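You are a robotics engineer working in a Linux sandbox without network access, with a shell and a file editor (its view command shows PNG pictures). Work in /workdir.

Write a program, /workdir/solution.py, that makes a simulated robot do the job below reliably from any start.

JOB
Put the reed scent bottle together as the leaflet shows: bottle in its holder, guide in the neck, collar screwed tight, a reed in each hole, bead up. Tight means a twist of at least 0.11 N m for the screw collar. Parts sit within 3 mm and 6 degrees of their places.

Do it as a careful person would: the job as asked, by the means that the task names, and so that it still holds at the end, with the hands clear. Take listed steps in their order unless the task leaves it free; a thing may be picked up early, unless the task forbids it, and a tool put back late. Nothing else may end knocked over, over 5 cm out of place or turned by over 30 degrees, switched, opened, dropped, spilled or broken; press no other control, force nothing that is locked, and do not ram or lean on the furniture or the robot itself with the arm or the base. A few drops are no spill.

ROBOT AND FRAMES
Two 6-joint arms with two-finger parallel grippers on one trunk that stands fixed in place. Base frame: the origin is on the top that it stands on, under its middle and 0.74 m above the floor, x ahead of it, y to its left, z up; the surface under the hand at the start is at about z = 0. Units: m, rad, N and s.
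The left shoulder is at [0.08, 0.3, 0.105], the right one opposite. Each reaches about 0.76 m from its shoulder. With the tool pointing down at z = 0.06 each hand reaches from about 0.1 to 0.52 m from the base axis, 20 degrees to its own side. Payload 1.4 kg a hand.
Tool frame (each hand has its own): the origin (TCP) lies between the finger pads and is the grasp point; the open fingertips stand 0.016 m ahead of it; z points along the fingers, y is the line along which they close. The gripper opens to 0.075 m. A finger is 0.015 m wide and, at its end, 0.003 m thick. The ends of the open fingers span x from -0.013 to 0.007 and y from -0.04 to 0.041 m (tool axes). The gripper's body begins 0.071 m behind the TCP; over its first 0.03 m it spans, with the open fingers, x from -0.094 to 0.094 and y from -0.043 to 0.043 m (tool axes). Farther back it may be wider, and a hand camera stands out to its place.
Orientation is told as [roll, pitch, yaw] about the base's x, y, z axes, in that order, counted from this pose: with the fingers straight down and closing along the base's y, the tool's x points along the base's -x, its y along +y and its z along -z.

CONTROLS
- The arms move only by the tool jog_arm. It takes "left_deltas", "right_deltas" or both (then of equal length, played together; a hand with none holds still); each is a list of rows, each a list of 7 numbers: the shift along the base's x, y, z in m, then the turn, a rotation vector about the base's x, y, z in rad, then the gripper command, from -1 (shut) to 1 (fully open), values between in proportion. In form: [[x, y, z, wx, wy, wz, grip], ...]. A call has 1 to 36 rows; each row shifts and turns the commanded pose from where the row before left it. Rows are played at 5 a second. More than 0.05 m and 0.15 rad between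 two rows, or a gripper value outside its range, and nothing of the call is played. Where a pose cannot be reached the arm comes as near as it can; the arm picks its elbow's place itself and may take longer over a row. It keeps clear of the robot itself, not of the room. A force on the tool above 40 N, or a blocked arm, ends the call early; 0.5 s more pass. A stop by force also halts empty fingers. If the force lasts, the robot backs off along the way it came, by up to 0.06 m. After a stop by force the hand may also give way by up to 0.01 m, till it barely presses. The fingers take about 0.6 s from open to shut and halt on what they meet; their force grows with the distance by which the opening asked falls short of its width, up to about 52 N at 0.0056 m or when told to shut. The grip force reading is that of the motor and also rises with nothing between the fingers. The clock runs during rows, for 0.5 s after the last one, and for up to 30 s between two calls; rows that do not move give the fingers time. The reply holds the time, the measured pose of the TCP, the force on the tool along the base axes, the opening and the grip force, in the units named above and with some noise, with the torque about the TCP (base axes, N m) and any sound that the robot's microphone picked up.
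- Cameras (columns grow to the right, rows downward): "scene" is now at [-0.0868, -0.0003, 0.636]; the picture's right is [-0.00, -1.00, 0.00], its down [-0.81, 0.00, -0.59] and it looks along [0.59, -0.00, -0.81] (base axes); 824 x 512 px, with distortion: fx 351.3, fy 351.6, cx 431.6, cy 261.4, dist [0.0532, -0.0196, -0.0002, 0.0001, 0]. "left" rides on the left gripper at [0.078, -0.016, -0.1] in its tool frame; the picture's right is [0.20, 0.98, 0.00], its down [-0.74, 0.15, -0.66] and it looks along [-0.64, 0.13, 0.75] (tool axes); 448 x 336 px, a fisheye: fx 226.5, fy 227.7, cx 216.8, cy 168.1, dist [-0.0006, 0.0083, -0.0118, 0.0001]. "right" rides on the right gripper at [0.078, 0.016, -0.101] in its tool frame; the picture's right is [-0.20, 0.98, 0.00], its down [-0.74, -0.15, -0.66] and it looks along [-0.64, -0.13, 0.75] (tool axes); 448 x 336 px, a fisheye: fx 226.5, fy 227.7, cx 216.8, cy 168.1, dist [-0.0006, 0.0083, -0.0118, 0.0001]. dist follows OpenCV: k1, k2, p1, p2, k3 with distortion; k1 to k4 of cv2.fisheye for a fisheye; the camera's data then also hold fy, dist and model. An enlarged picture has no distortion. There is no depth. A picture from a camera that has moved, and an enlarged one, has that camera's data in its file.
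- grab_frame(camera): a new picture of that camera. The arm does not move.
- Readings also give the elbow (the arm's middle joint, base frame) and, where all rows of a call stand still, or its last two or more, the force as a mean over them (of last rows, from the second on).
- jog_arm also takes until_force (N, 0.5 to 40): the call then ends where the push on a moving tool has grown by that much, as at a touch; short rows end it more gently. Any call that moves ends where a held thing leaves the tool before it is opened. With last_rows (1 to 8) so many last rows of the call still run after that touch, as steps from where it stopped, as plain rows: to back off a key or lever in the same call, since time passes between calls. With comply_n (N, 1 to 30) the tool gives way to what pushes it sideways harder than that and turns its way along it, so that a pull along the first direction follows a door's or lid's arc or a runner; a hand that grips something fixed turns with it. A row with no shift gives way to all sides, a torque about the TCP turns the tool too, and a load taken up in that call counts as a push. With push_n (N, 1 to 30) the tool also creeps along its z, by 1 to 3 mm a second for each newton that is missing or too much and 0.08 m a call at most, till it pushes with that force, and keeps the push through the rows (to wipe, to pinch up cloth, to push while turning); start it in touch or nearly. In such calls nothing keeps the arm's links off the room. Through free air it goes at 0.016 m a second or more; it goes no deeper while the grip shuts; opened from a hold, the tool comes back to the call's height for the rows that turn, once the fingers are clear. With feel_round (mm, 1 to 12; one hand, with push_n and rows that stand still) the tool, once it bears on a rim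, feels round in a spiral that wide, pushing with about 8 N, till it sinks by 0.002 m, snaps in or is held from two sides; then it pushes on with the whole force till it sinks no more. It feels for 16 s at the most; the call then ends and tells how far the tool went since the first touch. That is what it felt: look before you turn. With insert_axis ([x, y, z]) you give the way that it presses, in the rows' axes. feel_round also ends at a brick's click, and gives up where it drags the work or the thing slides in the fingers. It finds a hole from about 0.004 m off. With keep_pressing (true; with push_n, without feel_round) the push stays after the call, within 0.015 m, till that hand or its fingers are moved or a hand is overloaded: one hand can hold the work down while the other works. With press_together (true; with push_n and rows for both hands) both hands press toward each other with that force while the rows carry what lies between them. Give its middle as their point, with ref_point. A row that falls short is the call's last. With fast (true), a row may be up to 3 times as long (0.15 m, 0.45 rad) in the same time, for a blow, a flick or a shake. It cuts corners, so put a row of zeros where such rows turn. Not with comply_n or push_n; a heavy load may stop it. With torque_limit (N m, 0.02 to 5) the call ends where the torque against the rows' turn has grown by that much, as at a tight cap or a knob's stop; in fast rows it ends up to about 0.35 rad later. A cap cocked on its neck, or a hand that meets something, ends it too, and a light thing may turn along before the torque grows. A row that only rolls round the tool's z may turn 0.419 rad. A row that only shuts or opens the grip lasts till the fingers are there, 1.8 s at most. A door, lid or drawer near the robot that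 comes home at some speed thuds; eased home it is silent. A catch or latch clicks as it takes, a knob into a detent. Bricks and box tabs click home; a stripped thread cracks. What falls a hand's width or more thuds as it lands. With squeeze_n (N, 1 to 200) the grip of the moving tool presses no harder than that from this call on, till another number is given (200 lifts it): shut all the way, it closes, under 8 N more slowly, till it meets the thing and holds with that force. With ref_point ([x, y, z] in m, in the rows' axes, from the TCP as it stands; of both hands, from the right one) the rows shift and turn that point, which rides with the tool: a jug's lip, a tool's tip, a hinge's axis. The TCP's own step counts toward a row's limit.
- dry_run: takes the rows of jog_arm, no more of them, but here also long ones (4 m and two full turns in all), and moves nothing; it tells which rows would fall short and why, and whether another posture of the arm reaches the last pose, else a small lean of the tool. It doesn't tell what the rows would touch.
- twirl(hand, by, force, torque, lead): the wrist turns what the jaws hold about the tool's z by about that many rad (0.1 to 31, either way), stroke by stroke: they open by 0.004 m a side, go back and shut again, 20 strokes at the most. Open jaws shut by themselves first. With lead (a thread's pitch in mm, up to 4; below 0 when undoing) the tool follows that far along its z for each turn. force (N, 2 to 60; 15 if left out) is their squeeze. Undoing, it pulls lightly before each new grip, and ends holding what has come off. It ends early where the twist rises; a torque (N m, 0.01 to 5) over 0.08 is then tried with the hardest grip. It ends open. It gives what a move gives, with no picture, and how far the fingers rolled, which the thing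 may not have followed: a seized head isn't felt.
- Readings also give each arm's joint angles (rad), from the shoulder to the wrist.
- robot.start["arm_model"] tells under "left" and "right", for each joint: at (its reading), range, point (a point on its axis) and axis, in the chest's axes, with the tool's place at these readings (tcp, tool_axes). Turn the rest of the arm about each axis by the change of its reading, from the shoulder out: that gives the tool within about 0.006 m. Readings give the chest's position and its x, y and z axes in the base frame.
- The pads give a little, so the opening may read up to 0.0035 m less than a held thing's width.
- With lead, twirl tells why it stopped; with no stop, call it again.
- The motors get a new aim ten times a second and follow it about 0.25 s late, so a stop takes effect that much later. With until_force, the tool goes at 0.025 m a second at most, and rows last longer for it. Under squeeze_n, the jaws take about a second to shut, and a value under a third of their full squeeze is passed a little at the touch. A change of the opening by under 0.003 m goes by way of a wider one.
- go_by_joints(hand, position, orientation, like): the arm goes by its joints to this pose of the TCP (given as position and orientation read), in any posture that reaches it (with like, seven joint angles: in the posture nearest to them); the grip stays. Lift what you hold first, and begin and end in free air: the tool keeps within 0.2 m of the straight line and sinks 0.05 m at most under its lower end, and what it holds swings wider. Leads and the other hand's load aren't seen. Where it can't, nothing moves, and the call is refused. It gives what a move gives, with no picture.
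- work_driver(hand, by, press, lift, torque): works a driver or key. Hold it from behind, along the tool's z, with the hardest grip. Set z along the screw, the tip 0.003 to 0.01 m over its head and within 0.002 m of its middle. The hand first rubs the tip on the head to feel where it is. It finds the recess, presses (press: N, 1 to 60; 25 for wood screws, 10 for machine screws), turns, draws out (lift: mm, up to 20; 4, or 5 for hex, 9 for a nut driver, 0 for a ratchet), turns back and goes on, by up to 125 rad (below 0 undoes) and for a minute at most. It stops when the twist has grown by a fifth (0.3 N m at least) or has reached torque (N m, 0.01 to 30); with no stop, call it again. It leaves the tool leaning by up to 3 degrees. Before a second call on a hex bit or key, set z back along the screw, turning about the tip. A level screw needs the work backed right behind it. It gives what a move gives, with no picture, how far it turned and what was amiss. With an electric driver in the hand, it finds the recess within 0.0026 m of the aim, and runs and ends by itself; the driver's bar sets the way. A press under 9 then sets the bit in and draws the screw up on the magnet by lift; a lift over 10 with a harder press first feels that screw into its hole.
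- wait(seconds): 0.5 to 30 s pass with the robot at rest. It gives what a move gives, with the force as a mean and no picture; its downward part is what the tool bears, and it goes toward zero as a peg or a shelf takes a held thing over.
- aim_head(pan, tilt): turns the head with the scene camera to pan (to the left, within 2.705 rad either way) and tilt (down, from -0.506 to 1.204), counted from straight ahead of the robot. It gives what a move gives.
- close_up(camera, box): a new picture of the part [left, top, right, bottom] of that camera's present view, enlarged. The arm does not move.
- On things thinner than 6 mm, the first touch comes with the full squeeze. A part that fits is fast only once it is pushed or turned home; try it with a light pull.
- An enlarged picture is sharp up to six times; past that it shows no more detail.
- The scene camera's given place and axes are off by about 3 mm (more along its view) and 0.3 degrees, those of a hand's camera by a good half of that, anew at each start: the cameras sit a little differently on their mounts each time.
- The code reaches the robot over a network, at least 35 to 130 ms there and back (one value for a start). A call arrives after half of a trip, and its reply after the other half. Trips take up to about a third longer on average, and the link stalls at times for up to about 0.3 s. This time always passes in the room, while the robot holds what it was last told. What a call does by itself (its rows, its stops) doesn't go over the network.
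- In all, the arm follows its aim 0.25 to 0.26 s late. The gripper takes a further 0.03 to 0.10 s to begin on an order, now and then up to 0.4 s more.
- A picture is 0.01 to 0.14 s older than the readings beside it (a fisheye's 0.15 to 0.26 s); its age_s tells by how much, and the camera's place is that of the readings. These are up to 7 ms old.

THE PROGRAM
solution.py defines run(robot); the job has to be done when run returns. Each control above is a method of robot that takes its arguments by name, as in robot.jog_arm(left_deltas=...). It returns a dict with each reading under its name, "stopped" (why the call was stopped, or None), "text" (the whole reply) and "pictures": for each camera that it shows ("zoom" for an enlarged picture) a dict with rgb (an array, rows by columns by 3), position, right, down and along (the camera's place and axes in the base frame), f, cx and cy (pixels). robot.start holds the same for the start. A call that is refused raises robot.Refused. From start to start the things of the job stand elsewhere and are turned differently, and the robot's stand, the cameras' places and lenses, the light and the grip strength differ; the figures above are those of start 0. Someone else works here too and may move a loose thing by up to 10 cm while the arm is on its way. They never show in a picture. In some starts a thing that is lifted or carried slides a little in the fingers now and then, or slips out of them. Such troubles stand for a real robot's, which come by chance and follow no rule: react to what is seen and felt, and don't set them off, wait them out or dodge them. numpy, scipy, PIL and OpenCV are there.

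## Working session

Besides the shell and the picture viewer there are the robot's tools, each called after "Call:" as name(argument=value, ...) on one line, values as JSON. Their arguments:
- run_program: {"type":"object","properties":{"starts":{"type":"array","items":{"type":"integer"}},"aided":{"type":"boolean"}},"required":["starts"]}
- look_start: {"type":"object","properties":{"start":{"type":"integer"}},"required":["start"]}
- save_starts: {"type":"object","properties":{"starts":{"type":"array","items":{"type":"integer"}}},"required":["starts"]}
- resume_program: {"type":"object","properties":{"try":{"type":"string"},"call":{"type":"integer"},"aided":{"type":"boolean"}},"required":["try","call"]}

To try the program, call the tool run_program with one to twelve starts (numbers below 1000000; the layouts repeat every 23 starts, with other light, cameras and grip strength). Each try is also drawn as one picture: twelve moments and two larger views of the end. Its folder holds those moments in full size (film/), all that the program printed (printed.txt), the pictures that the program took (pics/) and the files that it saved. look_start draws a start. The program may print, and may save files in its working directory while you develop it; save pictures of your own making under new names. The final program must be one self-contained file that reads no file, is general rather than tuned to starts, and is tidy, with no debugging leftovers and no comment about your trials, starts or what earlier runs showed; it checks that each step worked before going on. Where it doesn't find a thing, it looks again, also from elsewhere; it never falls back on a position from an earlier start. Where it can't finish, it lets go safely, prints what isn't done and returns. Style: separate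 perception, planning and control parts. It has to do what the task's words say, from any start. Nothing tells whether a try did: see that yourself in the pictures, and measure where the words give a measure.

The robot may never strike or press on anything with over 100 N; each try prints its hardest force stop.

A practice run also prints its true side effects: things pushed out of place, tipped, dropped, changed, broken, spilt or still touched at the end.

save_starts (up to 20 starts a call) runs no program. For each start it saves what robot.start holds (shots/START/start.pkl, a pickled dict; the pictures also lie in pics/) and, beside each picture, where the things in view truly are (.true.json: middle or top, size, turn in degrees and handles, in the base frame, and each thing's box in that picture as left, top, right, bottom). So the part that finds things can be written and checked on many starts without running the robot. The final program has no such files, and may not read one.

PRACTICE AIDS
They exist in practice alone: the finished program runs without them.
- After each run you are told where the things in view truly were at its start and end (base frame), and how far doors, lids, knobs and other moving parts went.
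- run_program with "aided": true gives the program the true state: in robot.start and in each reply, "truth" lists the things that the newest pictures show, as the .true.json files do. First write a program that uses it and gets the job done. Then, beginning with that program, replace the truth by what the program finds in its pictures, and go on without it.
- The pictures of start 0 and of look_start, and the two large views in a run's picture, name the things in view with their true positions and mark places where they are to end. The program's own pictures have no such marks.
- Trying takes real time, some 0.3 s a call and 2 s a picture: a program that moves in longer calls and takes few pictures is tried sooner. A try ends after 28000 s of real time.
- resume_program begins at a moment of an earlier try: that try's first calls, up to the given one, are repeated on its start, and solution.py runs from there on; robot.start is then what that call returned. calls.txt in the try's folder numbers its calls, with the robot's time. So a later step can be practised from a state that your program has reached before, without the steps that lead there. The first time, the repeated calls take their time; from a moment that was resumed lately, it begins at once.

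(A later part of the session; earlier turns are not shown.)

```bash
cd /workdir; cat src/c_planning.py
```

```text
# =============================================================================
# Planning
# =============================================================================

# Each joint's place in the link before it, and its axis.
JOINT_PLACES = np.array([[0, 0, 0], [0.02, 0, 0], [0, 0, 0.264], [-0.06, 0, 0.245], [0, 0, 0.074], [0, 0, 0]])
JOINT_AXES = np.array([Z, Y, Y, Y, -X, -Z])
LOW = np.array([-2.58, -1.536, 0.42, -1.536, -1.536, -2.059])    # keeps the elbow from going straight
HIGH = np.array([2.58, 2.059, 3.054, 1.536, 1.536, 2.059])
TCP = np.array([0.044, 0, 0.1663])
WIDEST = 0.075
PARKED = np.array([0.8, -0.3, 1.35, 1.3, 0, 0])     # of the left arm; the right one mirrors it
LEANING = np.array([-0.5, 0.5, 0.6, 1.1, 0, 0])     # lets the head see what the parked arm hides


def balls_along(start, end, radius, count):
    return np.c_[np.linspace(start, end, count), np.full(count, radius)]


# The arm as convex groups of balls (x, y, z, radius), each with the link that carries it; 6 is the tool.
ARM_PARTS = (
    (0, balls_along([0, 0, -0.07], [0.015, 0, 0.0], 0.048, 3)),
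    (1, balls_along([0, 0, 0.05], [0, 0, 0.22], 0.04, 5)),
    (2, balls_along([0, 0, 0], [-0.06, 0, 0.05], 0.052, 3)),
    (2, balls_along([-0.06, 0, 0.09], [-0.06, 0, 0.245], 0.04, 5)),
    (3, np.array([[0, 0, 0.037, 0.04], [0, 0, 0.074, 0.04], [-0.045, 0, 0.074, 0.04]])),
    (6, balls_along([-0.044, 0, -0.145], [-0.044, 0, -0.112], 0.035, 2)),
    (6, np.vstack([balls_along([-0.081, y, -0.085], [-0.001, y, -0.085], 0.015, 5) for y in (-0.029, 0, 0.029)])))
# A finger's sections: z, least and greatest x, thickness.
FINGER_SECTIONS = ((0.0135, -0.008, 0.007, 0.003), (0.006, -0.014, 0.008, 0.004), (-0.004, -0.021, 0.008, 0.005),
                   (-0.015, -0.030, 0.009, 0.007), (-0.028, -0.040, 0.010, 0.011), (-0.042, -0.052, 0.011, 0.015),
                   (-0.058, -0.075, 0.012, 0.020))


def finger_parts(opening):
    """The two fingers, each as a tip and a root."""
    parts = []
    for sign in (1, -1):
        rows = []
        for z, least, greatest, thickness in FINGER_SECTIONS:
            radius, y = max(thickness / 2, 0.0025), sign * (opening + thickness) / 2
            count = 3 if z > -0.01 else 4
            rows.append(balls_along([least + radius, y, z], [greatest - radius, y, z], radius, count))
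        parts += [np.vstack(rows[:4]), np.vstack(rows[3:])]
    return parts


class ArmModel:
    """Where an arm and its camera truly are at given joint readings.

    The errors are learnt from pictures by a Kalman filter: offsets of the joints, their bending under
    the arm's weight, their play, and twists of the arm's stand and of the camera on its mount.
    """
    OFFSET, BEND, PLAY, STAND, MOUNT = slice(0, 6), slice(6, 9), slice(9, 15), slice(15, 21), slice(21, 27)
    PLAY_SPREAD = np.array([0.003, 0.002, 0.003, 0.005, 0.005, 0.005])
    UNLOADED = np.array([1, 0, 0, 0, 1, 1])     # joints whose play the arm's weight does not take up

    def __init__(self, sign):
        self.sign = sign
        self.base = np.array([0.06, 0.3 * sign, 0.105])
        self.mount = np.eye(4)
        self.errors = np.zeros(27)
        self.covariance = np.diag(np.square(np.r_[
            np.full(6, 0.025), 0.03, 0.06, 0.06, self.PLAY_SPREAD,
            0.006, 0.006, 0.002, 0.005, 0.005, 0.005, np.full(3, 0.002), np.full(3, 0.003)]))
        self.last_seen = np.zeros(6)

    def frames(self, joints):
        """The poses of the links and the tool as read, for joint angles of shape (..., 6)."""
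        joints = np.asarray(joints)
        steps = np.tile(np.eye(4), (*joints.shape, 1, 1))
        steps[..., :3, :3] = Rotation.from_rotvec(
            (joints[..., None] * JOINT_AXES).reshape(-1, 3)).as_matrix().reshape(*joints.shape, 3, 3)
        steps[..., :3, 3] = JOINT_PLACES
        frames = list(itertools.accumulate(np.moveaxis(steps, -3, 0), np.matmul, initial=pose(self.base)))[1:]
        return np.stack(frames + [frames[-1] @ pose(TCP)], axis=-3)

    def read_tool(self, joints):
        return self.frames(joints)[..., 6, :, :]

    def wrist_out(self, joints):
        """How far the wrist stands out from the axis of the arm's stand."""
        frames = self.frames(joints)
        return ((frames[..., 5, :3, 3] - self.base) * frames[..., 0, :3, 0]).sum(-1)

    def read_joints(self, tool):
        """The joint angles at which the tool is read to have a pose; past a stop where it is out of reach."""
        wrist = apply(tool, -TCP) - self.base
        turn = azimuth(wrist)
        hand = rot(-turn * Z) @ tool[:3, :3] @ DOWN
        pitch = np.arctan2(hand[0, 2], hand[2, 2])
        out = np.hypot(*wrist[:2]) - JOINT_PLACES[1, 0] + JOINT_PLACES[4, 2] * np.sin(pitch)
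        up = wrist[2] + JOINT_PLACES[4, 2] * np.cos(pitch)
        upper, fore = np.linalg.norm(JOINT_PLACES[2:4], axis=1)
        cosine = (out ** 2 + up ** 2 - upper ** 2 - fore ** 2) / (2 * upper * fore)
        bend = np.arccos(np.clip(cosine, -1, 1))
        shoulder = np.arctan2(out, up) - np.arctan2(fore * np.sin(bend), upper + fore * np.cos(bend))
        elbow = bend + np.arctan2(-JOINT_PLACES[3, 0], JOINT_PLACES[3, 2])
        return np.array([turn, shoulder, elbow, pitch + np.pi - shoulder - elbow,
                         -np.arcsin(np.clip(hand[1, 2], -1, 1)), np.arctan2(hand[1, 0], hand[1, 1])])

    def true_frames(self, joints, errors=None):
        errors = self.errors if errors is None else errors
        frames = self.frames(joints)
        outward = np.einsum('...lk,...k->...l', frames[..., :3, 3], frames[..., 0, :3, 0])
        hand = (outward[..., 5:6] + outward[..., 6:]) / 2
        true = joints + errors[self.OFFSET] + errors[self.PLAY]
        true[..., 1:4] += errors[self.BEND] * (hand - outward[..., 1:4] - [0.3, 0.2, 0.0])
        return twisted(np.eye(4), errors[self.STAND], self.base) @ self.frames(true)

    def tool(self, joints):
        return self.true_frames(joints)[..., 6, :, :]

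    def camera_in_tool(self, errors=None):
        errors = self.errors if errors is None else errors
        return twisted(self.mount, errors[self.MOUNT], self.mount[:3, 3])

    def camera(self, joints, errors=None):
        return self.true_frames(joints, errors)[6] @ self.camera_in_tool(errors)

    def joints_for(self, tool, rounds=3):
        """The readings at which the tool truly has a pose, or None where the arm cannot take it."""
        joints = self.read_joints(tool)
        for _ in range(rounds):
            joints = self.read_joints(tool @ inv(self.tool(joints)) @ self.read_tool(joints))
        return joints if leeway(joints) > 0.025 else None

    def raised(self, tool, *lifts):
        """A pose over a given one by the first lift that is in reach, tilted about the line of the fingers if need be."""
        for lift, tilt in itertools.product(lifts, sorted(np.arange(-0.3, 0.61, 0.1), key=abs)):
            above = lifted(tool, lift) @ pose(rotation=rot(-tilt * Y))
            joints = self.joints_for(above, rounds=1)
            if joints is not None and leeway(joints) > 0.06:
                return above
        raise Trouble('the arm cannot reach that high')

    def _slopes(self, joints, centre):
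        camera = self.camera(joints)
        return np.array([twist_between(camera, self.camera(joints, self.errors + step), centre)
                         for step in 1e-5 * np.eye(27)]).T / 1e-5

    def doubt(self, joints, centre):
        """The covariance of the camera's pose, as a twist about a centre."""
        kept = np.ones(27)
        moves = np.abs(joints - self.last_seen)
        kept[self.PLAY] = np.exp(-np.linalg.norm(moves) / 0.4 - np.minimum(moves * self.UNLOADED / 0.02, 0.7))
        self.last_seen = joints
        self.errors = self.errors * kept
        self.covariance = self.covariance * np.outer(kept, kept)
        self.covariance[self.PLAY, self.PLAY] += np.diag(self.PLAY_SPREAD ** 2 * (1 - kept[self.PLAY] ** 2))
        slopes = self._slopes(joints, centre)
        return slopes @ self.covariance @ slopes.T

    def _learn(self, slopes, miss, before, after):
        """Takes in a fit that moved something by miss and shrank its covariance from before to after."""
        gain = self.covariance @ slopes.T @ np.linalg.inv(before)
        self.errors = self.errors + gain @ miss
        self.covariance = self.covariance - gain @ (before - after) @ gain.T

    def learn_camera(self, joints, fit, prior):
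        """Takes in a fit of things that were seen from the camera, with the prior that it had."""
        self._learn(self._slopes(joints, fit.centre), -fit.twist, prior, fit.covariance + 0.002 * prior)

    def learn_mount(self, view, opening):
        """Finds the camera's place on the hand from the fingers in a view given in the tool's frame."""
        prior = np.diag(np.square([0.002] * 3 + [1e-5] * 3))
        fit = fit_edges([view], lambda _, step: finger_edges(opening).moved(step), np.zeros(3), prior)
        if fit.quality > 0.6:
            self._learn(np.eye(27)[self.MOUNT][:3], -fit.twist[:3], prior[:3, :3],
                        fit.covariance[:3, :3] + 0.04 * prior[:3, :3])

    def parts(self, joints, opening, load=None):
        """The arm's groups of balls in the base frame, each of shape (..., n, 4); a held thing comes last."""
        camera = self.mount[:3, 3] + [0.008, 0, -0.008]
        in_tool = [balls_along([0.03, camera[1], -0.10], camera, 0.022, 3), *finger_parts(opening)]
        if load is not None:
            in_tool.append(np.pad(apply(load.pose, hull_points(load.shape)), ((0, 0), (0, 1))))
        frames = self.true_frames(np.asarray(joints))
        parts = []
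        for link, balls in (*ARM_PARTS, *((6, balls) for balls in in_tool)):
            frame = frames[..., link, :3, :]
            centres = np.einsum('...ij,nj->...ni', frame[..., :3], balls[:, :3]) + frame[..., None, :, 3]
            parts.append(np.concatenate([centres, np.broadcast_to(balls[:, 3:], (*centres.shape[:-1], 1))], -1))
        return parts


def leeway(joints):
    """How far the joints are from their nearest stop."""
    return np.minimum(joints - LOW, HIGH - joints).min()


def sight_gap(eye, points, parts):
    """How near the lines from an eye to some points come to groups of balls."""
    balls = np.vstack(parts)
    return (cdist(np.linspace(points, eye, 50)[:-3].reshape(-1, 3), balls[:, :3]) - balls[:, 3]).min()


def share_against(eye, points, parts):
    """The share of some points that an eye sees before or behind groups of balls."""
    balls, sights = np.vstack(parts), unit(points - eye)
    along = sights @ (balls[:, :3] - eye).T
    beside = np.sqrt(np.maximum(np.square(balls[:, :3] - eye).sum(1) - along ** 2, 0))
    return np.any((beside < balls[:, 3] + 0.01) & (along > balls[:, 3] + 0.04), axis=1).mean()


CHANCE = np.random.default_rng(0)
POLE = Thing(Shape('pole', (Prism(0.065, 0, 0.9),), (None,)), pose((-0.02, 0, 0)))


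class Space:
    """The room that an arm has to move in, with its fingers at an opening and perhaps with a load.

    Up to whim is added to each cost by chance, so that a step that is tried again is planned otherwise.
    """
    OVERHANG = 0.06     # past the table's sides
    WRIST_OUT = 0.07    # nearer to the axis of its stand, the wrist does not follow its rows

    def __init__(self, model, things, sides, other_arm, opening, load, whim):
        self.model, self.things, self.opening, self.load, self.whim = model, [POLE, *things], opening, load, whim
        self.sides = sides[0] - self.OVERHANG, sides[1] + self.OVERHANG
        self.floor = 0.0    # the height that the hand has to stay over
        self.other_arm = np.vstack(other_arm[:7] + [part[::3] for part in other_arm[7:]])

    def gap_to_other_arm(self, joints):
        balls = np.vstack(self.model.parts(joints, self.opening, self.load)[1:])
        return (cdist(balls[:, :3], self.other_arm[:, :3]) - balls[:, 3:] - self.other_arm[:, 3]).min()

    def clearance(self, joints):
        """The least distance to anything, for joint angles of shape (n, 6)."""
        parts = self.model.parts(joints, self.opening, self.load)
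        balls, hand = np.concatenate(parts[1:], axis=1), np.concatenate(parts[5:], axis=1)
        gaps = [balls[..., 2], balls[..., 1] - self.sides[0], self.sides[1] - balls[..., 1]]
        gaps += [thing.distance(balls[..., :3]) for thing in self.things]
        gaps.append((cdist(balls[..., :3].reshape(-1, 3), self.other_arm[:, :3]) - self.other_arm[:, 3])
                    .min(1).reshape(balls.shape[:2]))
        own = np.concatenate([parts[0], parts[1][:, :3]], axis=1)[:, None]
        to_own = np.linalg.norm(hand[:, :, None, :3] - own[..., :3], axis=3) - own[..., 3] - hand[:, :, None, 3]
        return np.min([(np.min(gaps, axis=0) - balls[..., 3]).min(1), to_own.min((1, 2)),
                       (hand[..., 2] - hand[..., 3]).min(1) - self.floor,
                       self.model.wrist_out(joints) - self.WRIST_OUT], axis=0)

    def cost(self, tools, least):
        """What speaks against taking these tool poses one after the other, and the joints at the first."""
        joints = [self.model.joints_for(tool, rounds=1) for tool in tools]
        if any(angles is None for angles in joints):
            return np.inf, None
        room, clearance = min(map(leeway, joints)), self.clearance(np.array(joints)).min()
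        if room < 0.07 or clearance < least:
            return np.inf, None
        return (4 * max(0.25 - room, 0) + 60 * max(least + 0.02 - clearance, 0)
                + 0.3 * abs(joints[0][4]) + 0.1 * abs(joints[0][5]) + self.whim * CHANCE.random()), joints[0]

    def _waypoints(self, start, goal, scattered):
        """Postures over the direct way, and some more scattered round those."""
        points = []
        tilts = (0.0,) if self.load is not None else (0.0, 0.5, 1.0)
        for joints in np.linspace(start, goal, 5):
            tool, outward = self.model.read_tool(joints), heading(joints[0])
            for lift, pull, tilt in itertools.product((0, 0.025, 0.06, 0.11, 0.18), (0, 0.06, 0.14, -0.07), tilts):
                twist = np.r_[lift * Z - pull * outward, tilt * np.cross(outward, Z)]
                points.append(self.model.read_joints(twisted(tool, twist, tool[:3, 3])))
        random = np.random.default_rng(scattered)
        for share in random.uniform(-0.2, 1.2, scattered).clip(0, 1):
            tool = self.model.read_tool(start + share * (goal - start))
            twist = random.normal([0, 0, 0.05, 0, 0, 0], [0.06, 0.06, 0.04] + [0.3 * (self.load is None)] * 2 + [0.4])
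            points.append(self.model.read_joints(twisted(tool, twist, tool[:3, 3])))
        return np.array([start, goal] + [point for point in points if leeway(point) > 0.06])

    def _search(self, start, goal, margin, slope, scattered):
        """A way that keeps a margin; from an end that has less, the clearance has to grow at a slope."""
        ends = self.model.tool(np.array([start, goal]))
        at_ends = self.clearance(np.array([start, goal])) - 0.002
        leans = [lean_of(end @ self.load.pose) for end in ends] if self.load is not None else None

        def is_clear(joints):
            tools = self.model.tool(joints)
            away = np.linalg.norm(tools[:, None, :3, 3] - ends[:, :3, 3], axis=2)
            clear = self.clearance(joints) > np.minimum(margin, (at_ends + slope * away).min(1))
            if leans is not None:
                clear &= (tools @ self.load.pose)[:, 2, 2] > np.cos(max(leans) + 0.2)
            return clear

        def is_open(first, second):
            way = np.linspace(first, second, 3 + int(np.abs(second - first).max() / 0.035))
            return is_clear(way[1::6]).all() and is_clear(way).all()

        if is_open(start, goal):
            return [start, goal]
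        points = self._waypoints(start, goal, scattered)
        points = points[np.r_[True, True, is_clear(points[2:])]] if len(points) > 2 else points
        lengths = cdist(*[points * [1, 1, 0.8, 0.5, 0.5, 0.3]] * 2) + 0.15
        queue, came_from, checks = [(0.0, 0.0, 0, 0)], {}, 0
        while queue and checks < 900:
            _, so_far, node, before = heapq.heappop(queue)
            checks += node not in came_from
            if node in came_from or (node and not is_open(points[before], points[node])):
                continue
            came_from[node] = before
            if node == 1:
                way = [1]
                while way[-1]:
                    way.append(came_from[way[-1]])
                return list(points[way[::-1]])
            for after in set(range(len(points))) - set(came_from):
                length = so_far + lengths[node, after]
                heapq.heappush(queue, (length + 2 * lengths[after, 1] * (after != 1), length, after, node))
        return None

    def path(self, start, goal):
        """A clear way between two postures, as a list of postures; a load stays level."""
        for demands in ((0.032, 0.35, 0), (0.028, 0.15, 0), (0.022, 0.1, 100), (0.014, 0.1, 200)):
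            way = self._search(start, goal, *demands)
            dbg('  way', demands, way and len(way)) if way is None or demands[0] < .03 else None
            if way is not None:
                return way
        raise Trouble('there is no clear way for the arm')
```

View /workdir/runs/039_start306/film.png

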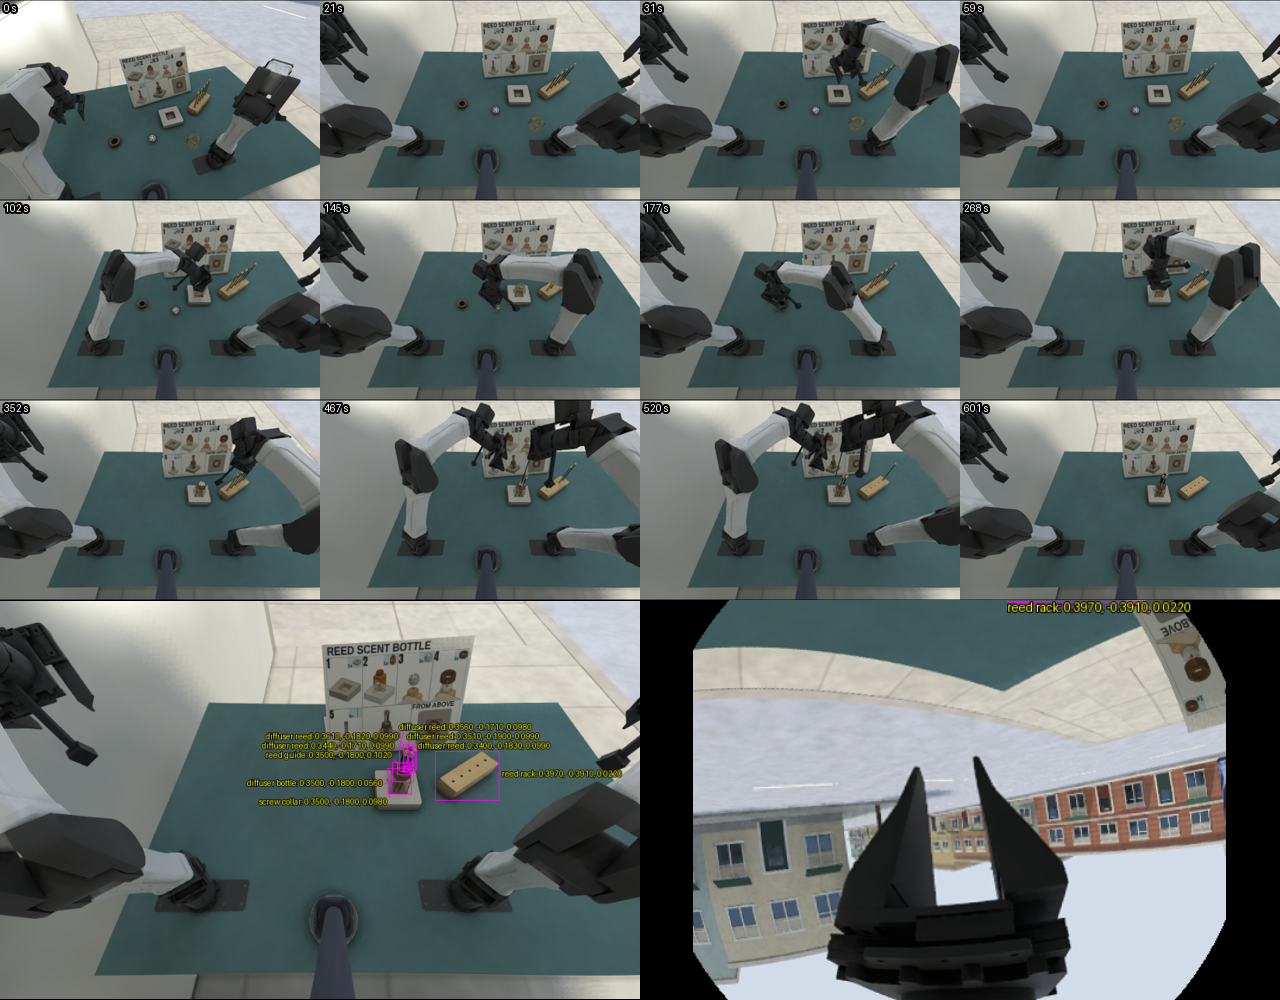

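Call:
run_program(starts=[312,313,314,315,316,317,318,319,320,321,322,325], aided=false)

```text
start 312: the program ran to its end; ended at 594 s after 345 calls; force stops 0; side effects: none; picture: runs/040_start312/film.png
truly, at the start (base frame, m): diffuser bottle middle [0.146, 0.19, 0.044], turned -171.0 degrees; reed guide middle [0.183, -0.057, 0.011], turned 63.0 degrees; diffuser reed middle [0.314, -0.154, 0.089], turned -69.0 degrees; diffuser reed middle [0.326, -0.186, 0.089], turned -69.0 degrees; diffuser reed middle [0.338, -0.218, 0.089], turned -69.0 degrees; diffuser reed middle [0.35, -0.25, 0.089], turned -69.0 degrees; diffuser reed middle [0.361, -0.282, 0.089], turned -69.0 degrees; screw collar middle [0.105, -0.063, 0.01], turned -78.0 degrees; reed rack middle [0.339, -0.217, 0.022], turned -69.0 degrees; bottle holder middle [0.3, -0.03, 0.016], turned -90.0 degrees; leaflet middle [0.527, 0.0, 0.133], turned -86.0 degrees
truly, at the end (base frame, m): diffuser bottle middle [0.3, -0.03, 0.056], turned 89.0 degrees; reed guide middle [0.3, -0.03, 0.102], turned 47.0 degrees; diffuser reed middle [0.301, -0.019, 0.099], turned -60.0 degrees; diffuser reed middle [0.31, -0.028, 0.099], turned -46.0 degrees; diffuser reed middle [0.292, -0.037, 0.099], turned -39.0 degrees; diffuser reed middle [0.305, -0.039, 0.099], turned -30.0 degrees; diffuser reed middle [0.291, -0.025, 0.099], turned -26.0 degrees; screw collar middle [0.3, -0.03, 0.098], turned -52.0 degrees; reed rack middle [0.339, -0.217, 0.022], turned -69.0 degrees
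Trouble: the left camera does not show the bottle where it was.
Done: the reed scent bottle is put together.

start 313: the program ran to its end; ended at 570 s after 307 calls; force stops 0; side effects: none; picture: runs/040_start313/film.png
truly, at the start (base frame, m): diffuser bottle middle [0.126, -0.086, 0.044], turned -180.0 degrees; reed guide middle [0.411, -0.175, 0.011], turned 114.0 degrees; diffuser reed middle [0.279, -0.292, 0.089], turned -83.0 degrees; diffuser reed middle [0.286, -0.327, 0.089], turned -87.0 degrees; diffuser reed middle [0.288, -0.359, 0.089], turned -83.0 degrees; diffuser reed middle [0.293, -0.393, 0.089], turned -83.0 degrees; diffuser reed middle [0.297, -0.427, 0.089], turned -83.0 degrees; screw collar middle [0.111, 0.016, 0.01], turned 152.0 degrees; reed rack middle [0.29, -0.359, 0.022], turned -83.0 degrees; leaflet middle [0.561, -0.081, 0.133], turned -90.0 degrees; bottle holder middle [0.3, -0.13, 0.016], turned -90.0 degrees
truly, at the end (base frame, m): diffuser bottle middle [0.3, -0.13, 0.056], turned 89.0 degrees; reed guide middle [0.3, -0.129, 0.102], turned 115.0 degrees; diffuser reed middle [0.304, -0.139, 0.099], turned -49.0 degrees; diffuser reed middle [0.292, -0.136, 0.099], turned -46.0 degrees; diffuser reed middle [0.31, -0.128, 0.099], turned 10.0 degrees; diffuser reed middle [0.291, -0.124, 0.099], turned 17.0 degrees; diffuser reed middle [0.302, -0.119, 0.099], turned -19.0 degrees; screw collar middle [0.3, -0.13, 0.098], turned 105.0 degrees; reed rack middle [0.29, -0.359, 0.022], turned -83.0 degrees
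Done: the reed scent bottle is put together.

start 314: the program ran to its end; ended at 567 s after 326 calls; force stops 0; side effects: none; picture: runs/040_start314/film.png
truly, at the start (base frame, m): diffuser bottle middle [0.316, -0.04, 0.044], turned -113.0 degrees; reed guide middle [0.395, 0.074, 0.011], turned -131.0 degrees; diffuser reed middle [0.39, -0.304, 0.088], turned 162.0 degrees; diffuser reed middle [0.366, -0.333, 0.089], turned -127.0 degrees; diffuser reed middle [0.346, -0.36, 0.089], turned -127.0 degrees; diffuser reed middle [0.326, -0.387, 0.089], turned -126.0 degrees; diffuser reed middle [0.305, -0.414, 0.089], turned -126.0 degrees; screw collar middle [0.112, -0.05, 0.01], turned -124.0 degrees; reed rack middle [0.347, -0.361, 0.022], turned -127.0 degrees; bottle holder middle [0.35, -0.18, 0.016], turned -90.0 degrees; leaflet middle [0.603, -0.104, 0.133], turned -91.0 degrees
truly, at the end (base frame, m): diffuser bottle middle [0.35, -0.18, 0.056], turned 178.0 degrees; reed guide middle [0.35, -0.18, 0.102], turned -156.0 degrees; diffuser reed middle [0.346, -0.189, 0.099], turned -144.0 degrees; diffuser reed middle [0.36, -0.176, 0.099], turned -84.0 degrees; diffuser reed middle [0.349, -0.17, 0.099], turned -148.0 degrees; diffuser reed middle [0.358, -0.188, 0.098], turned -84.0 degrees; diffuser reed middle [0.34, -0.178, 0.099], turned -83.0 degrees; screw collar middle [0.35, -0.18, 0.098], turned -176.0 degrees; reed rack middle [0.347, -0.361, 0.022], turned -127.0 degrees; bottle holder middle [0.35, -0.18, 0.016], turned -90.0 degrees
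Done: the reed scent bottle is put together.

start 315: the program ran to its end; ended at 619 s after 358 calls; force stops 0; side effects: none; picture: runs/040_start315/film.png
truly, at the start (base frame, m): diffuser bottle middle [0.371, 0.391, 0.044], turned -129.0 degrees; reed guide middle [0.224, 0.052, 0.011], turned -53.0 degrees; diffuser reed middle [0.232, -0.048, 0.089], turned -61.0 degrees; diffuser reed middle [0.249, -0.077, 0.089], turned -61.0 degrees; diffuser reed middle [0.265, -0.107, 0.089], turned -61.0 degrees; diffuser reed middle [0.282, -0.137, 0.089], turned -61.0 degrees; diffuser reed middle [0.299, -0.166, 0.089], turned -61.0 degrees; screw collar middle [0.211, 0.393, 0.01], turned 25.0 degrees; bottle holder middle [0.35, 0.12, 0.016], turned -90.0 degrees; leaflet middle [0.593, 0.199, 0.133], turned -77.0 degrees; reed rack middle [0.266, -0.106, 0.022], turned -61.0 degrees
truly, at the end (base frame, m): diffuser bottle middle [0.349, 0.12, 0.056], turned 180.0 degrees; reed guide middle [0.35, 0.12, 0.102], turned -31.0 degrees; diffuser reed middle [0.341, 0.125, 0.099], turned -60.0 degrees; diffuser reed middle [0.342, 0.113, 0.099], turned -100.0 degrees; diffuser reed middle [0.352, 0.13, 0.099], turned -46.0 degrees; diffuser reed middle [0.354, 0.111, 0.098], turned -68.0 degrees; diffuser reed middle [0.361, 0.121, 0.099], turned -37.0 degrees; screw collar middle [0.349, 0.12, 0.098], turned -66.0 degrees
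Done: the reed scent bottle is put together.

start 316: the program ran to its end; ended at 564 s after 307 calls; force stops 0; side effects: none; picture: runs/040_start316/film.png
truly, at the start (base frame, m): diffuser bottle middle [0.184, -0.005, 0.044], turned 44.0 degrees; reed guide middle [0.235, -0.082, 0.011], turned 30.0 degrees; diffuser reed middle [0.27, -0.194, 0.089], turned -54.0 degrees; diffuser reed middle [0.29, -0.219, 0.089], turned -55.0 degrees; diffuser reed middle [0.31, -0.25, 0.089], turned -55.0 degrees; diffuser reed middle [0.329, -0.277, 0.089], turned -54.0 degrees; diffuser reed middle [0.349, -0.305, 0.089], turned -54.0 degrees; screw collar middle [0.291, 0.202, 0.01], turned -48.0 degrees; reed rack middle [0.311, -0.248, 0.022], turned -54.0 degrees; bottle holder middle [0.35, -0.08, 0.016], turned -90.0 degrees; leaflet middle [0.586, -0.147, 0.133], turned -97.0 degrees
truly, at the end (base frame, m): diffuser bottle middle [0.35, -0.08, 0.056], turned -2.0 degrees; reed guide middle [0.35, -0.08, 0.102], turned 16.0 degrees; diffuser reed middle [0.34, -0.083, 0.099], turned -2.0 degrees; diffuser reed middle [0.344, -0.072, 0.099], turned -36.0 degrees; diffuser reed middle [0.35, -0.091, 0.099], turned -31.0 degrees; diffuser reed middle [0.36, -0.084, 0.099], turned 21.0 degrees; diffuser reed middle [0.357, -0.072, 0.099], turned -16.0 degrees; screw collar middle [0.35, -0.08, 0.098], turned -80.0 degrees; reed rack middle [0.311, -0.248, 0.022], turned -54.0 degrees
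Done: the reed scent bottle is put together.

start 317: the program ran to its end; ended at 674 s after 392 calls; force stops 0; side effects: none; picture: runs/040_start317/film.png
truly, at the start (base frame, m): diffuser bottle middle [0.337, 0.256, 0.044], turned 59.0 degrees; reed guide middle [0.21, 0.118, 0.011], turned 66.0 degrees; diffuser reed middle [0.292, -0.026, 0.089], turned -116.0 degrees; diffuser reed middle [0.278, -0.057, 0.089], turned -116.0 degrees; diffuser reed middle [0.263, -0.087, 0.089], turned -116.0 degrees; diffuser reed middle [0.248, -0.118, 0.089], turned -116.0 degrees; diffuser reed middle [0.233, -0.148, 0.089], turned -116.0 degrees; screw collar middle [0.363, 0.398, 0.01], turned -48.0 degrees; bottle holder middle [0.35, 0.12, 0.016], turned -90.0 degrees; reed rack middle [0.264, -0.087, 0.022], turned -116.0 degrees; leaflet middle [0.573, 0.034, 0.133], turned -102.0 degrees
truly, at the end (base frame, m): diffuser bottle middle [0.35, 0.12, 0.056], turned -1.0 degrees; reed guide middle [0.35, 0.12, 0.102], turned 104.0 degrees; diffuser reed middle [0.343, 0.127, 0.099], turned -111.0 degrees; diffuser reed middle [0.342, 0.115, 0.099], turned -123.0 degrees; diffuser reed middle [0.355, 0.13, 0.099], turned -123.0 degrees; diffuser reed middle [0.353, 0.11, 0.098], turned -119.0 degrees; diffuser reed middle [0.361, 0.119, 0.098], turned -116.0 degrees; screw collar middle [0.35, 0.12, 0.098], turned -100.0 degrees
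Trouble: the reed missed its hole.
Done: the reed scent bottle is put together.

start 318: the program ran to its end; ended at 569 s after 313 calls; force stops 0; side effects: none; picture: runs/040_start318/film.png
truly, at the start (base frame, m): diffuser bottle middle [0.221, 0.086, 0.044], turned -118.0 degrees; reed guide middle [0.187, 0.192, 0.011], turned 21.0 degrees; diffuser reed middle [0.214, -0.245, 0.027], turned -89.0 degrees; diffuser reed middle [0.214, -0.279, 0.027], turned -92.0 degrees; diffuser reed middle [0.213, -0.313, 0.027], turned 95.0 degrees; diffuser reed middle [0.213, -0.347, 0.027], turned -92.0 degrees; diffuser reed middle [0.212, -0.38, 0.027], turned -89.0 degrees; screw collar middle [0.121, 0.013, 0.01], turned -39.0 degrees; leaflet middle [0.484, -0.117, 0.133], turned -80.0 degrees; reed rack middle [0.146, -0.312, 0.03], turned -91.0 degrees; bottle holder middle [0.25, -0.08, 0.016], turned -90.0 degrees
truly, at the end (base frame, m): diffuser bottle middle [0.25, -0.08, 0.056], turned -91.0 degrees; reed guide middle [0.251, -0.08, 0.102], turned -27.0 degrees; diffuser reed middle [0.243, -0.088, 0.099], turned -62.0 degrees; diffuser reed middle [0.242, -0.075, 0.099], turned -19.0 degrees; diffuser reed middle [0.261, -0.078, 0.099], turned 68.0 degrees; diffuser reed middle [0.252, -0.069, 0.099], turned -19.0 degrees; diffuser reed middle [0.255, -0.09, 0.098], turned -61.0 degrees; screw collar middle [0.25, -0.08, 0.098], turned -70.0 degrees; reed rack middle [0.146, -0.312, 0.03], turned -91.0 degrees
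Done: the reed scent bottle is put together.

start 319: the program ran to its end; ended at 558 s after 306 calls; force stops 0; side effects: none; picture: runs/040_start319/film.png
truly, at the start (base frame, m): diffuser bottle middle [0.417, -0.134, 0.044], turned 128.0 degrees; reed guide middle [0.185, -0.32, 0.011], turned -98.0 degrees; diffuser reed middle [0.348, -0.246, 0.089], turned -82.0 degrees; diffuser reed middle [0.353, -0.28, 0.089], turned -82.0 degrees; diffuser reed middle [0.357, -0.314, 0.089], turned -82.0 degrees; diffuser reed middle [0.362, -0.348, 0.089], turned -82.0 degrees; diffuser reed middle [0.367, -0.381, 0.089], turned -82.0 degrees; screw collar middle [0.195, -0.027, 0.01], turned 169.0 degrees; reed rack middle [0.359, -0.313, 0.022], turned -82.0 degrees; bottle holder middle [0.3, -0.13, 0.016], turned -90.0 degrees; leaflet middle [0.575, -0.057, 0.133], turned -90.0 degrees
truly, at the end (base frame, m): diffuser bottle middle [0.3, -0.13, 0.056], turned 89.0 degrees; reed guide middle [0.3, -0.13, 0.102], turned -16.0 degrees; diffuser reed middle [0.295, -0.138, 0.099], turned -59.0 degrees; diffuser reed middle [0.306, -0.138, 0.099], turned -51.0 degrees; diffuser reed middle [0.31, -0.127, 0.099], turned -44.0 degrees; diffuser reed middle [0.29, -0.127, 0.099], turned 19.0 degrees; diffuser reed middle [0.3, -0.12, 0.099], turned -34.0 degrees; screw collar middle [0.3, -0.13, 0.098], turned 140.0 degrees; reed rack middle [0.359, -0.313, 0.022], turned -82.0 degrees
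Done: the reed scent bottle is put together.

start 320: the program ran to its end; ended at 578 s after 306 calls; force stops 0; side effects: none; picture: runs/040_start320/film.png
truly, at the start (base frame, m): diffuser bottle middle [0.177, 0.071, 0.044], turned -157.0 degrees; reed guide middle [0.091, -0.056, 0.011], turned 156.0 degrees; diffuser reed middle [0.37, -0.273, 0.089], turned -120.0 degrees; diffuser reed middle [0.353, -0.303, 0.089], turned -120.0 degrees; diffuser reed middle [0.336, -0.332, 0.089], turned -120.0 degrees; diffuser reed middle [0.319, -0.362, 0.089], turned -120.0 degrees; diffuser reed middle [0.303, -0.391, 0.089], turned -120.0 degrees; screw collar middle [0.3, 0.138, 0.01], turned -36.0 degrees; reed rack middle [0.338, -0.333, 0.022], turned -120.0 degrees; leaflet middle [0.542, -0.129, 0.133], turned -89.0 degrees; bottle holder middle [0.25, -0.13, 0.016], turned -90.0 degrees
truly, at the end (base frame, m): diffuser bottle middle [0.25, -0.13, 0.056], turned 178.0 degrees; reed guide middle [0.251, -0.13, 0.102], turned 127.0 degrees; diffuser reed middle [0.261, -0.127, 0.099], turned -84.0 degrees; diffuser reed middle [0.257, -0.138, 0.099], turned -121.0 degrees; diffuser reed middle [0.251, -0.119, 0.099], turned -115.0 degrees; diffuser reed middle [0.241, -0.127, 0.099], turned -65.0 degrees; diffuser reed middle [0.245, -0.138, 0.099], turned -59.0 degrees; screw collar middle [0.25, -0.13, 0.098], turned -59.0 degrees; reed rack middle [0.338, -0.333, 0.022], turned -120.0 degrees
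Done: the reed scent bottle is put together.

start 321: the program ran to its end; ended at 582 s after 344 calls; force stops 0; side effects: none; picture: runs/040_start321/film.png
truly, at the start (base frame, m): diffuser bottle middle [0.205, 0.079, 0.044], turned -61.0 degrees; reed guide middle [0.276, 0.353, 0.011], turned 68.0 degrees; diffuser reed middle [0.326, 0.017, 0.089], turned -88.0 degrees; diffuser reed middle [0.327, -0.017, 0.089], turned -88.0 degrees; diffuser reed middle [0.328, -0.051, 0.089], turned -88.0 degrees; diffuser reed middle [0.329, -0.085, 0.089], turned -88.0 degrees; diffuser reed middle [0.33, -0.119, 0.089], turned -88.0 degrees; screw collar middle [0.383, 0.236, 0.01], turned -156.0 degrees; bottle holder middle [0.35, 0.12, 0.016], turned -90.0 degrees; reed rack middle [0.33, -0.05, 0.022], turned -88.0 degrees; leaflet middle [0.585, 0.042, 0.133], turned -87.0 degrees
truly, at the end (base frame, m): diffuser bottle middle [0.35, 0.12, 0.056], turned -1.0 degrees; reed guide middle [0.351, 0.12, 0.102], turned 12.0 degrees; diffuser reed middle [0.35, 0.11, 0.099], turned -107.0 degrees; diffuser reed middle [0.358, 0.128, 0.099], turned -133.0 degrees; diffuser reed middle [0.36, 0.116, 0.099], turned -148.0 degrees; diffuser reed middle [0.345, 0.129, 0.098], turned -93.0 degrees; diffuser reed middle [0.34, 0.118, 0.099], turned -142.0 degrees; screw collar middle [0.35, 0.12, 0.098], turned -178.0 degrees
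Done: the reed scent bottle is put together.

start 322: the program ran to its end; ended at 567 s after 309 calls; force stops 0; side effects: none; picture: runs/040_start322/film.png
truly, at the start (base frame, m): diffuser bottle middle [0.229, 0.178, 0.044], turned -113.0 degrees; reed guide middle [0.339, 0.388, 0.011], turned 103.0 degrees; diffuser reed middle [0.319, -0.163, 0.089], turned -80.0 degrees; diffuser reed middle [0.325, -0.196, 0.089], turned -80.0 degrees; diffuser reed middle [0.334, -0.228, 0.088], turned -64.0 degrees; diffuser reed middle [0.336, -0.263, 0.089], turned -80.0 degrees; diffuser reed middle [0.342, -0.297, 0.089], turned -80.0 degrees; screw collar middle [0.292, 0.271, 0.01], turned 110.0 degrees; reed rack middle [0.332, -0.229, 0.022], turned -80.0 degrees; leaflet middle [0.591, 0.157, 0.133], turned -77.0 degrees; bottle holder middle [0.35, 0.02, 0.016], turned -90.0 degrees
truly, at the end (base frame, m): diffuser bottle middle [0.35, 0.02, 0.056], turned -91.0 degrees; reed guide middle [0.35, 0.02, 0.102], turned 38.0 degrees; diffuser reed middle [0.342, 0.026, 0.099], turned -46.0 degrees; diffuser reed middle [0.361, 0.02, 0.099], turned -56.0 degrees; diffuser reed middle [0.353, 0.03, 0.099], turned -29.0 degrees; diffuser reed middle [0.342, 0.014, 0.099], turned -41.0 degrees; diffuser reed middle [0.354, 0.011, 0.099], turned -30.0 degrees; screw collar middle [0.35, 0.02, 0.098], turned 73.0 degrees; reed rack middle [0.332, -0.229, 0.022], turned -80.0 degrees
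Done: the reed scent bottle is put together.

start 325: the program ran to its end; ended at 603 s after 334 calls; force stops 0; side effects: none; picture: runs/040_start325/film.png
truly, at the start (base frame, m): diffuser bottle middle [0.126, -0.015, 0.044], turned 75.0 degrees; reed guide middle [0.081, -0.085, 0.011], turned -20.0 degrees; diffuser reed middle [0.168, -0.278, 0.089], turned -38.0 degrees; diffuser reed middle [0.184, -0.307, 0.089], turned -61.0 degrees; diffuser reed middle [0.201, -0.335, 0.089], turned -61.0 degrees; diffuser reed middle [0.217, -0.366, 0.089], turned -61.0 degrees; diffuser reed middle [0.235, -0.396, 0.089], turned -60.0 degrees; screw collar middle [0.196, 0.129, 0.01], turned 146.0 degrees; reed rack middle [0.201, -0.335, 0.022], turned -61.0 degrees; bottle holder middle [0.25, -0.13, 0.016], turned -90.0 degrees; leaflet middle [0.452, -0.06, 0.133], turned -82.0 degrees
truly, at the end (base frame, m): diffuser bottle middle [0.25, -0.13, 0.056], turned -2.0 degrees; reed guide middle [0.25, -0.13, 0.102], turned -39.0 degrees; diffuser reed middle [0.254, -0.121, 0.099], turned -24.0 degrees; diffuser reed middle [0.261, -0.131, 0.099], turned -34.0 degrees; diffuser reed middle [0.254, -0.141, 0.099], turned -19.0 degrees; diffuser reed middle [0.242, -0.124, 0.099], turned 2.0 degrees; diffuser reed middle [0.242, -0.136, 0.099], turned 24.0 degrees; screw collar middle [0.25, -0.13, 0.098], turned 114.0 degrees; reed rack middle [0.202, -0.334, 0.022], turned -61.0 degrees
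Done: the reed scent bottle is put together.
```

```bash
cd /workdir; for s in 304 306; do echo "== $s"; grep -E "turned |turn left" runs/039_start$s/log.txt | cut -c1-110; done; ls runs/040_start317; ls runs/040_start317/pics | wc -l; head -5 runs/040_start317/calls.txt | cut -c1-200
```

```text
== 304
[119 191s] turn left 12.566370614359172 by height 12.949610032875974
[122 199s] turn left 12.566370614359172 by height 12.785825807303564
[126 212s]   turned 3.30 left 9.27 twist 0.02
[130 222s] turn left 9.266370614359175 by height 9.039886668469816
[133 234s]   turned 3.30 left 5.97 twist 0.03
[137 245s] turn left 5.966370614359177 by height 5.894502561790839
[140 256s]   turned 3.30 left 2.67 twist 0.07
[144 267s] turn left 2.666370614359179 by height 2.645883681705421
[146 275s]   turned 2.52 left 0.15 twist 0.06
[147 277s]   turned 0.04 left 0.11 twist 0.15
[148 278s]   turned 0.04 left 0.07 twist 0.19
[149 280s]   turned 0.04 left 0.03 twist 0.17
[150 282s]   turned 0.04 left -0.01 twist 0.20
[151 283s]   turned 0.04 left -0.05 twist 0.28
[152 285s]   turned 0.04 left -0.09 twist 0.19
[153 286s]   turned 0.04 left -0.13 twist 0.21
[154 288s]   turned 0.04 left -0.17 twist 0.40
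== 306
[138 215s] turn left 12.566370614359172 by height 12.523490129257446
[141 223s] turn left 12.566370614359172 by height 12.955103796580142
[145 236s]   turned 3.30 left 9.27 twist 0.04
[149 246s] turn left 9.266370614359175 by height 9.729947137419957
[153 259s]   turned 3.30 left 5.97 twist 0.04
[157 270s] turn left 5.966370614359177 by height 6.4360081533549724
[160 282s]   turned 3.30 left 2.67 twist 0.06
[164 292s] turn left 2.666370614359179 by height 3.117050775150542
[168 304s]   turned 2.52 left 0.15 twist 0.15
[169 305s]   turned 0.04 left 0.11 twist 0.12
[170 307s]   turned 0.04 left 0.07 twist 0.19
[171 308s]   turned 0.04 left 0.03 twist 0.22
[172 310s]   turned 0.04 left -0.01 twist 0.22
[173 311s]   turned 0.04 left -0.05 twist 0.20
[174 313s]   turned 0.04 left -0.09 twist 0.20
[175 315s]   turned 0.04 left -0.13 twist 0.22
[176 316s]   turned 0.04 left -0.17 twist 0.15
[177 318s]   turned 0.04 left -0.21 twist 0.13
[178 319s]   turned 0.04 left -0.25 twist 0.23
[179 321s]   turned 0.04 left -0.29 twist 0.36
calls.txt
film
film.png
pics
printed.txt
solution.py
316
1 4.5 s jog_arm
2 5.3 s go_by_joints
3 9.7 s jog_arm
4 10.5 s go_by_joints
5 11.8 s aim_head
```

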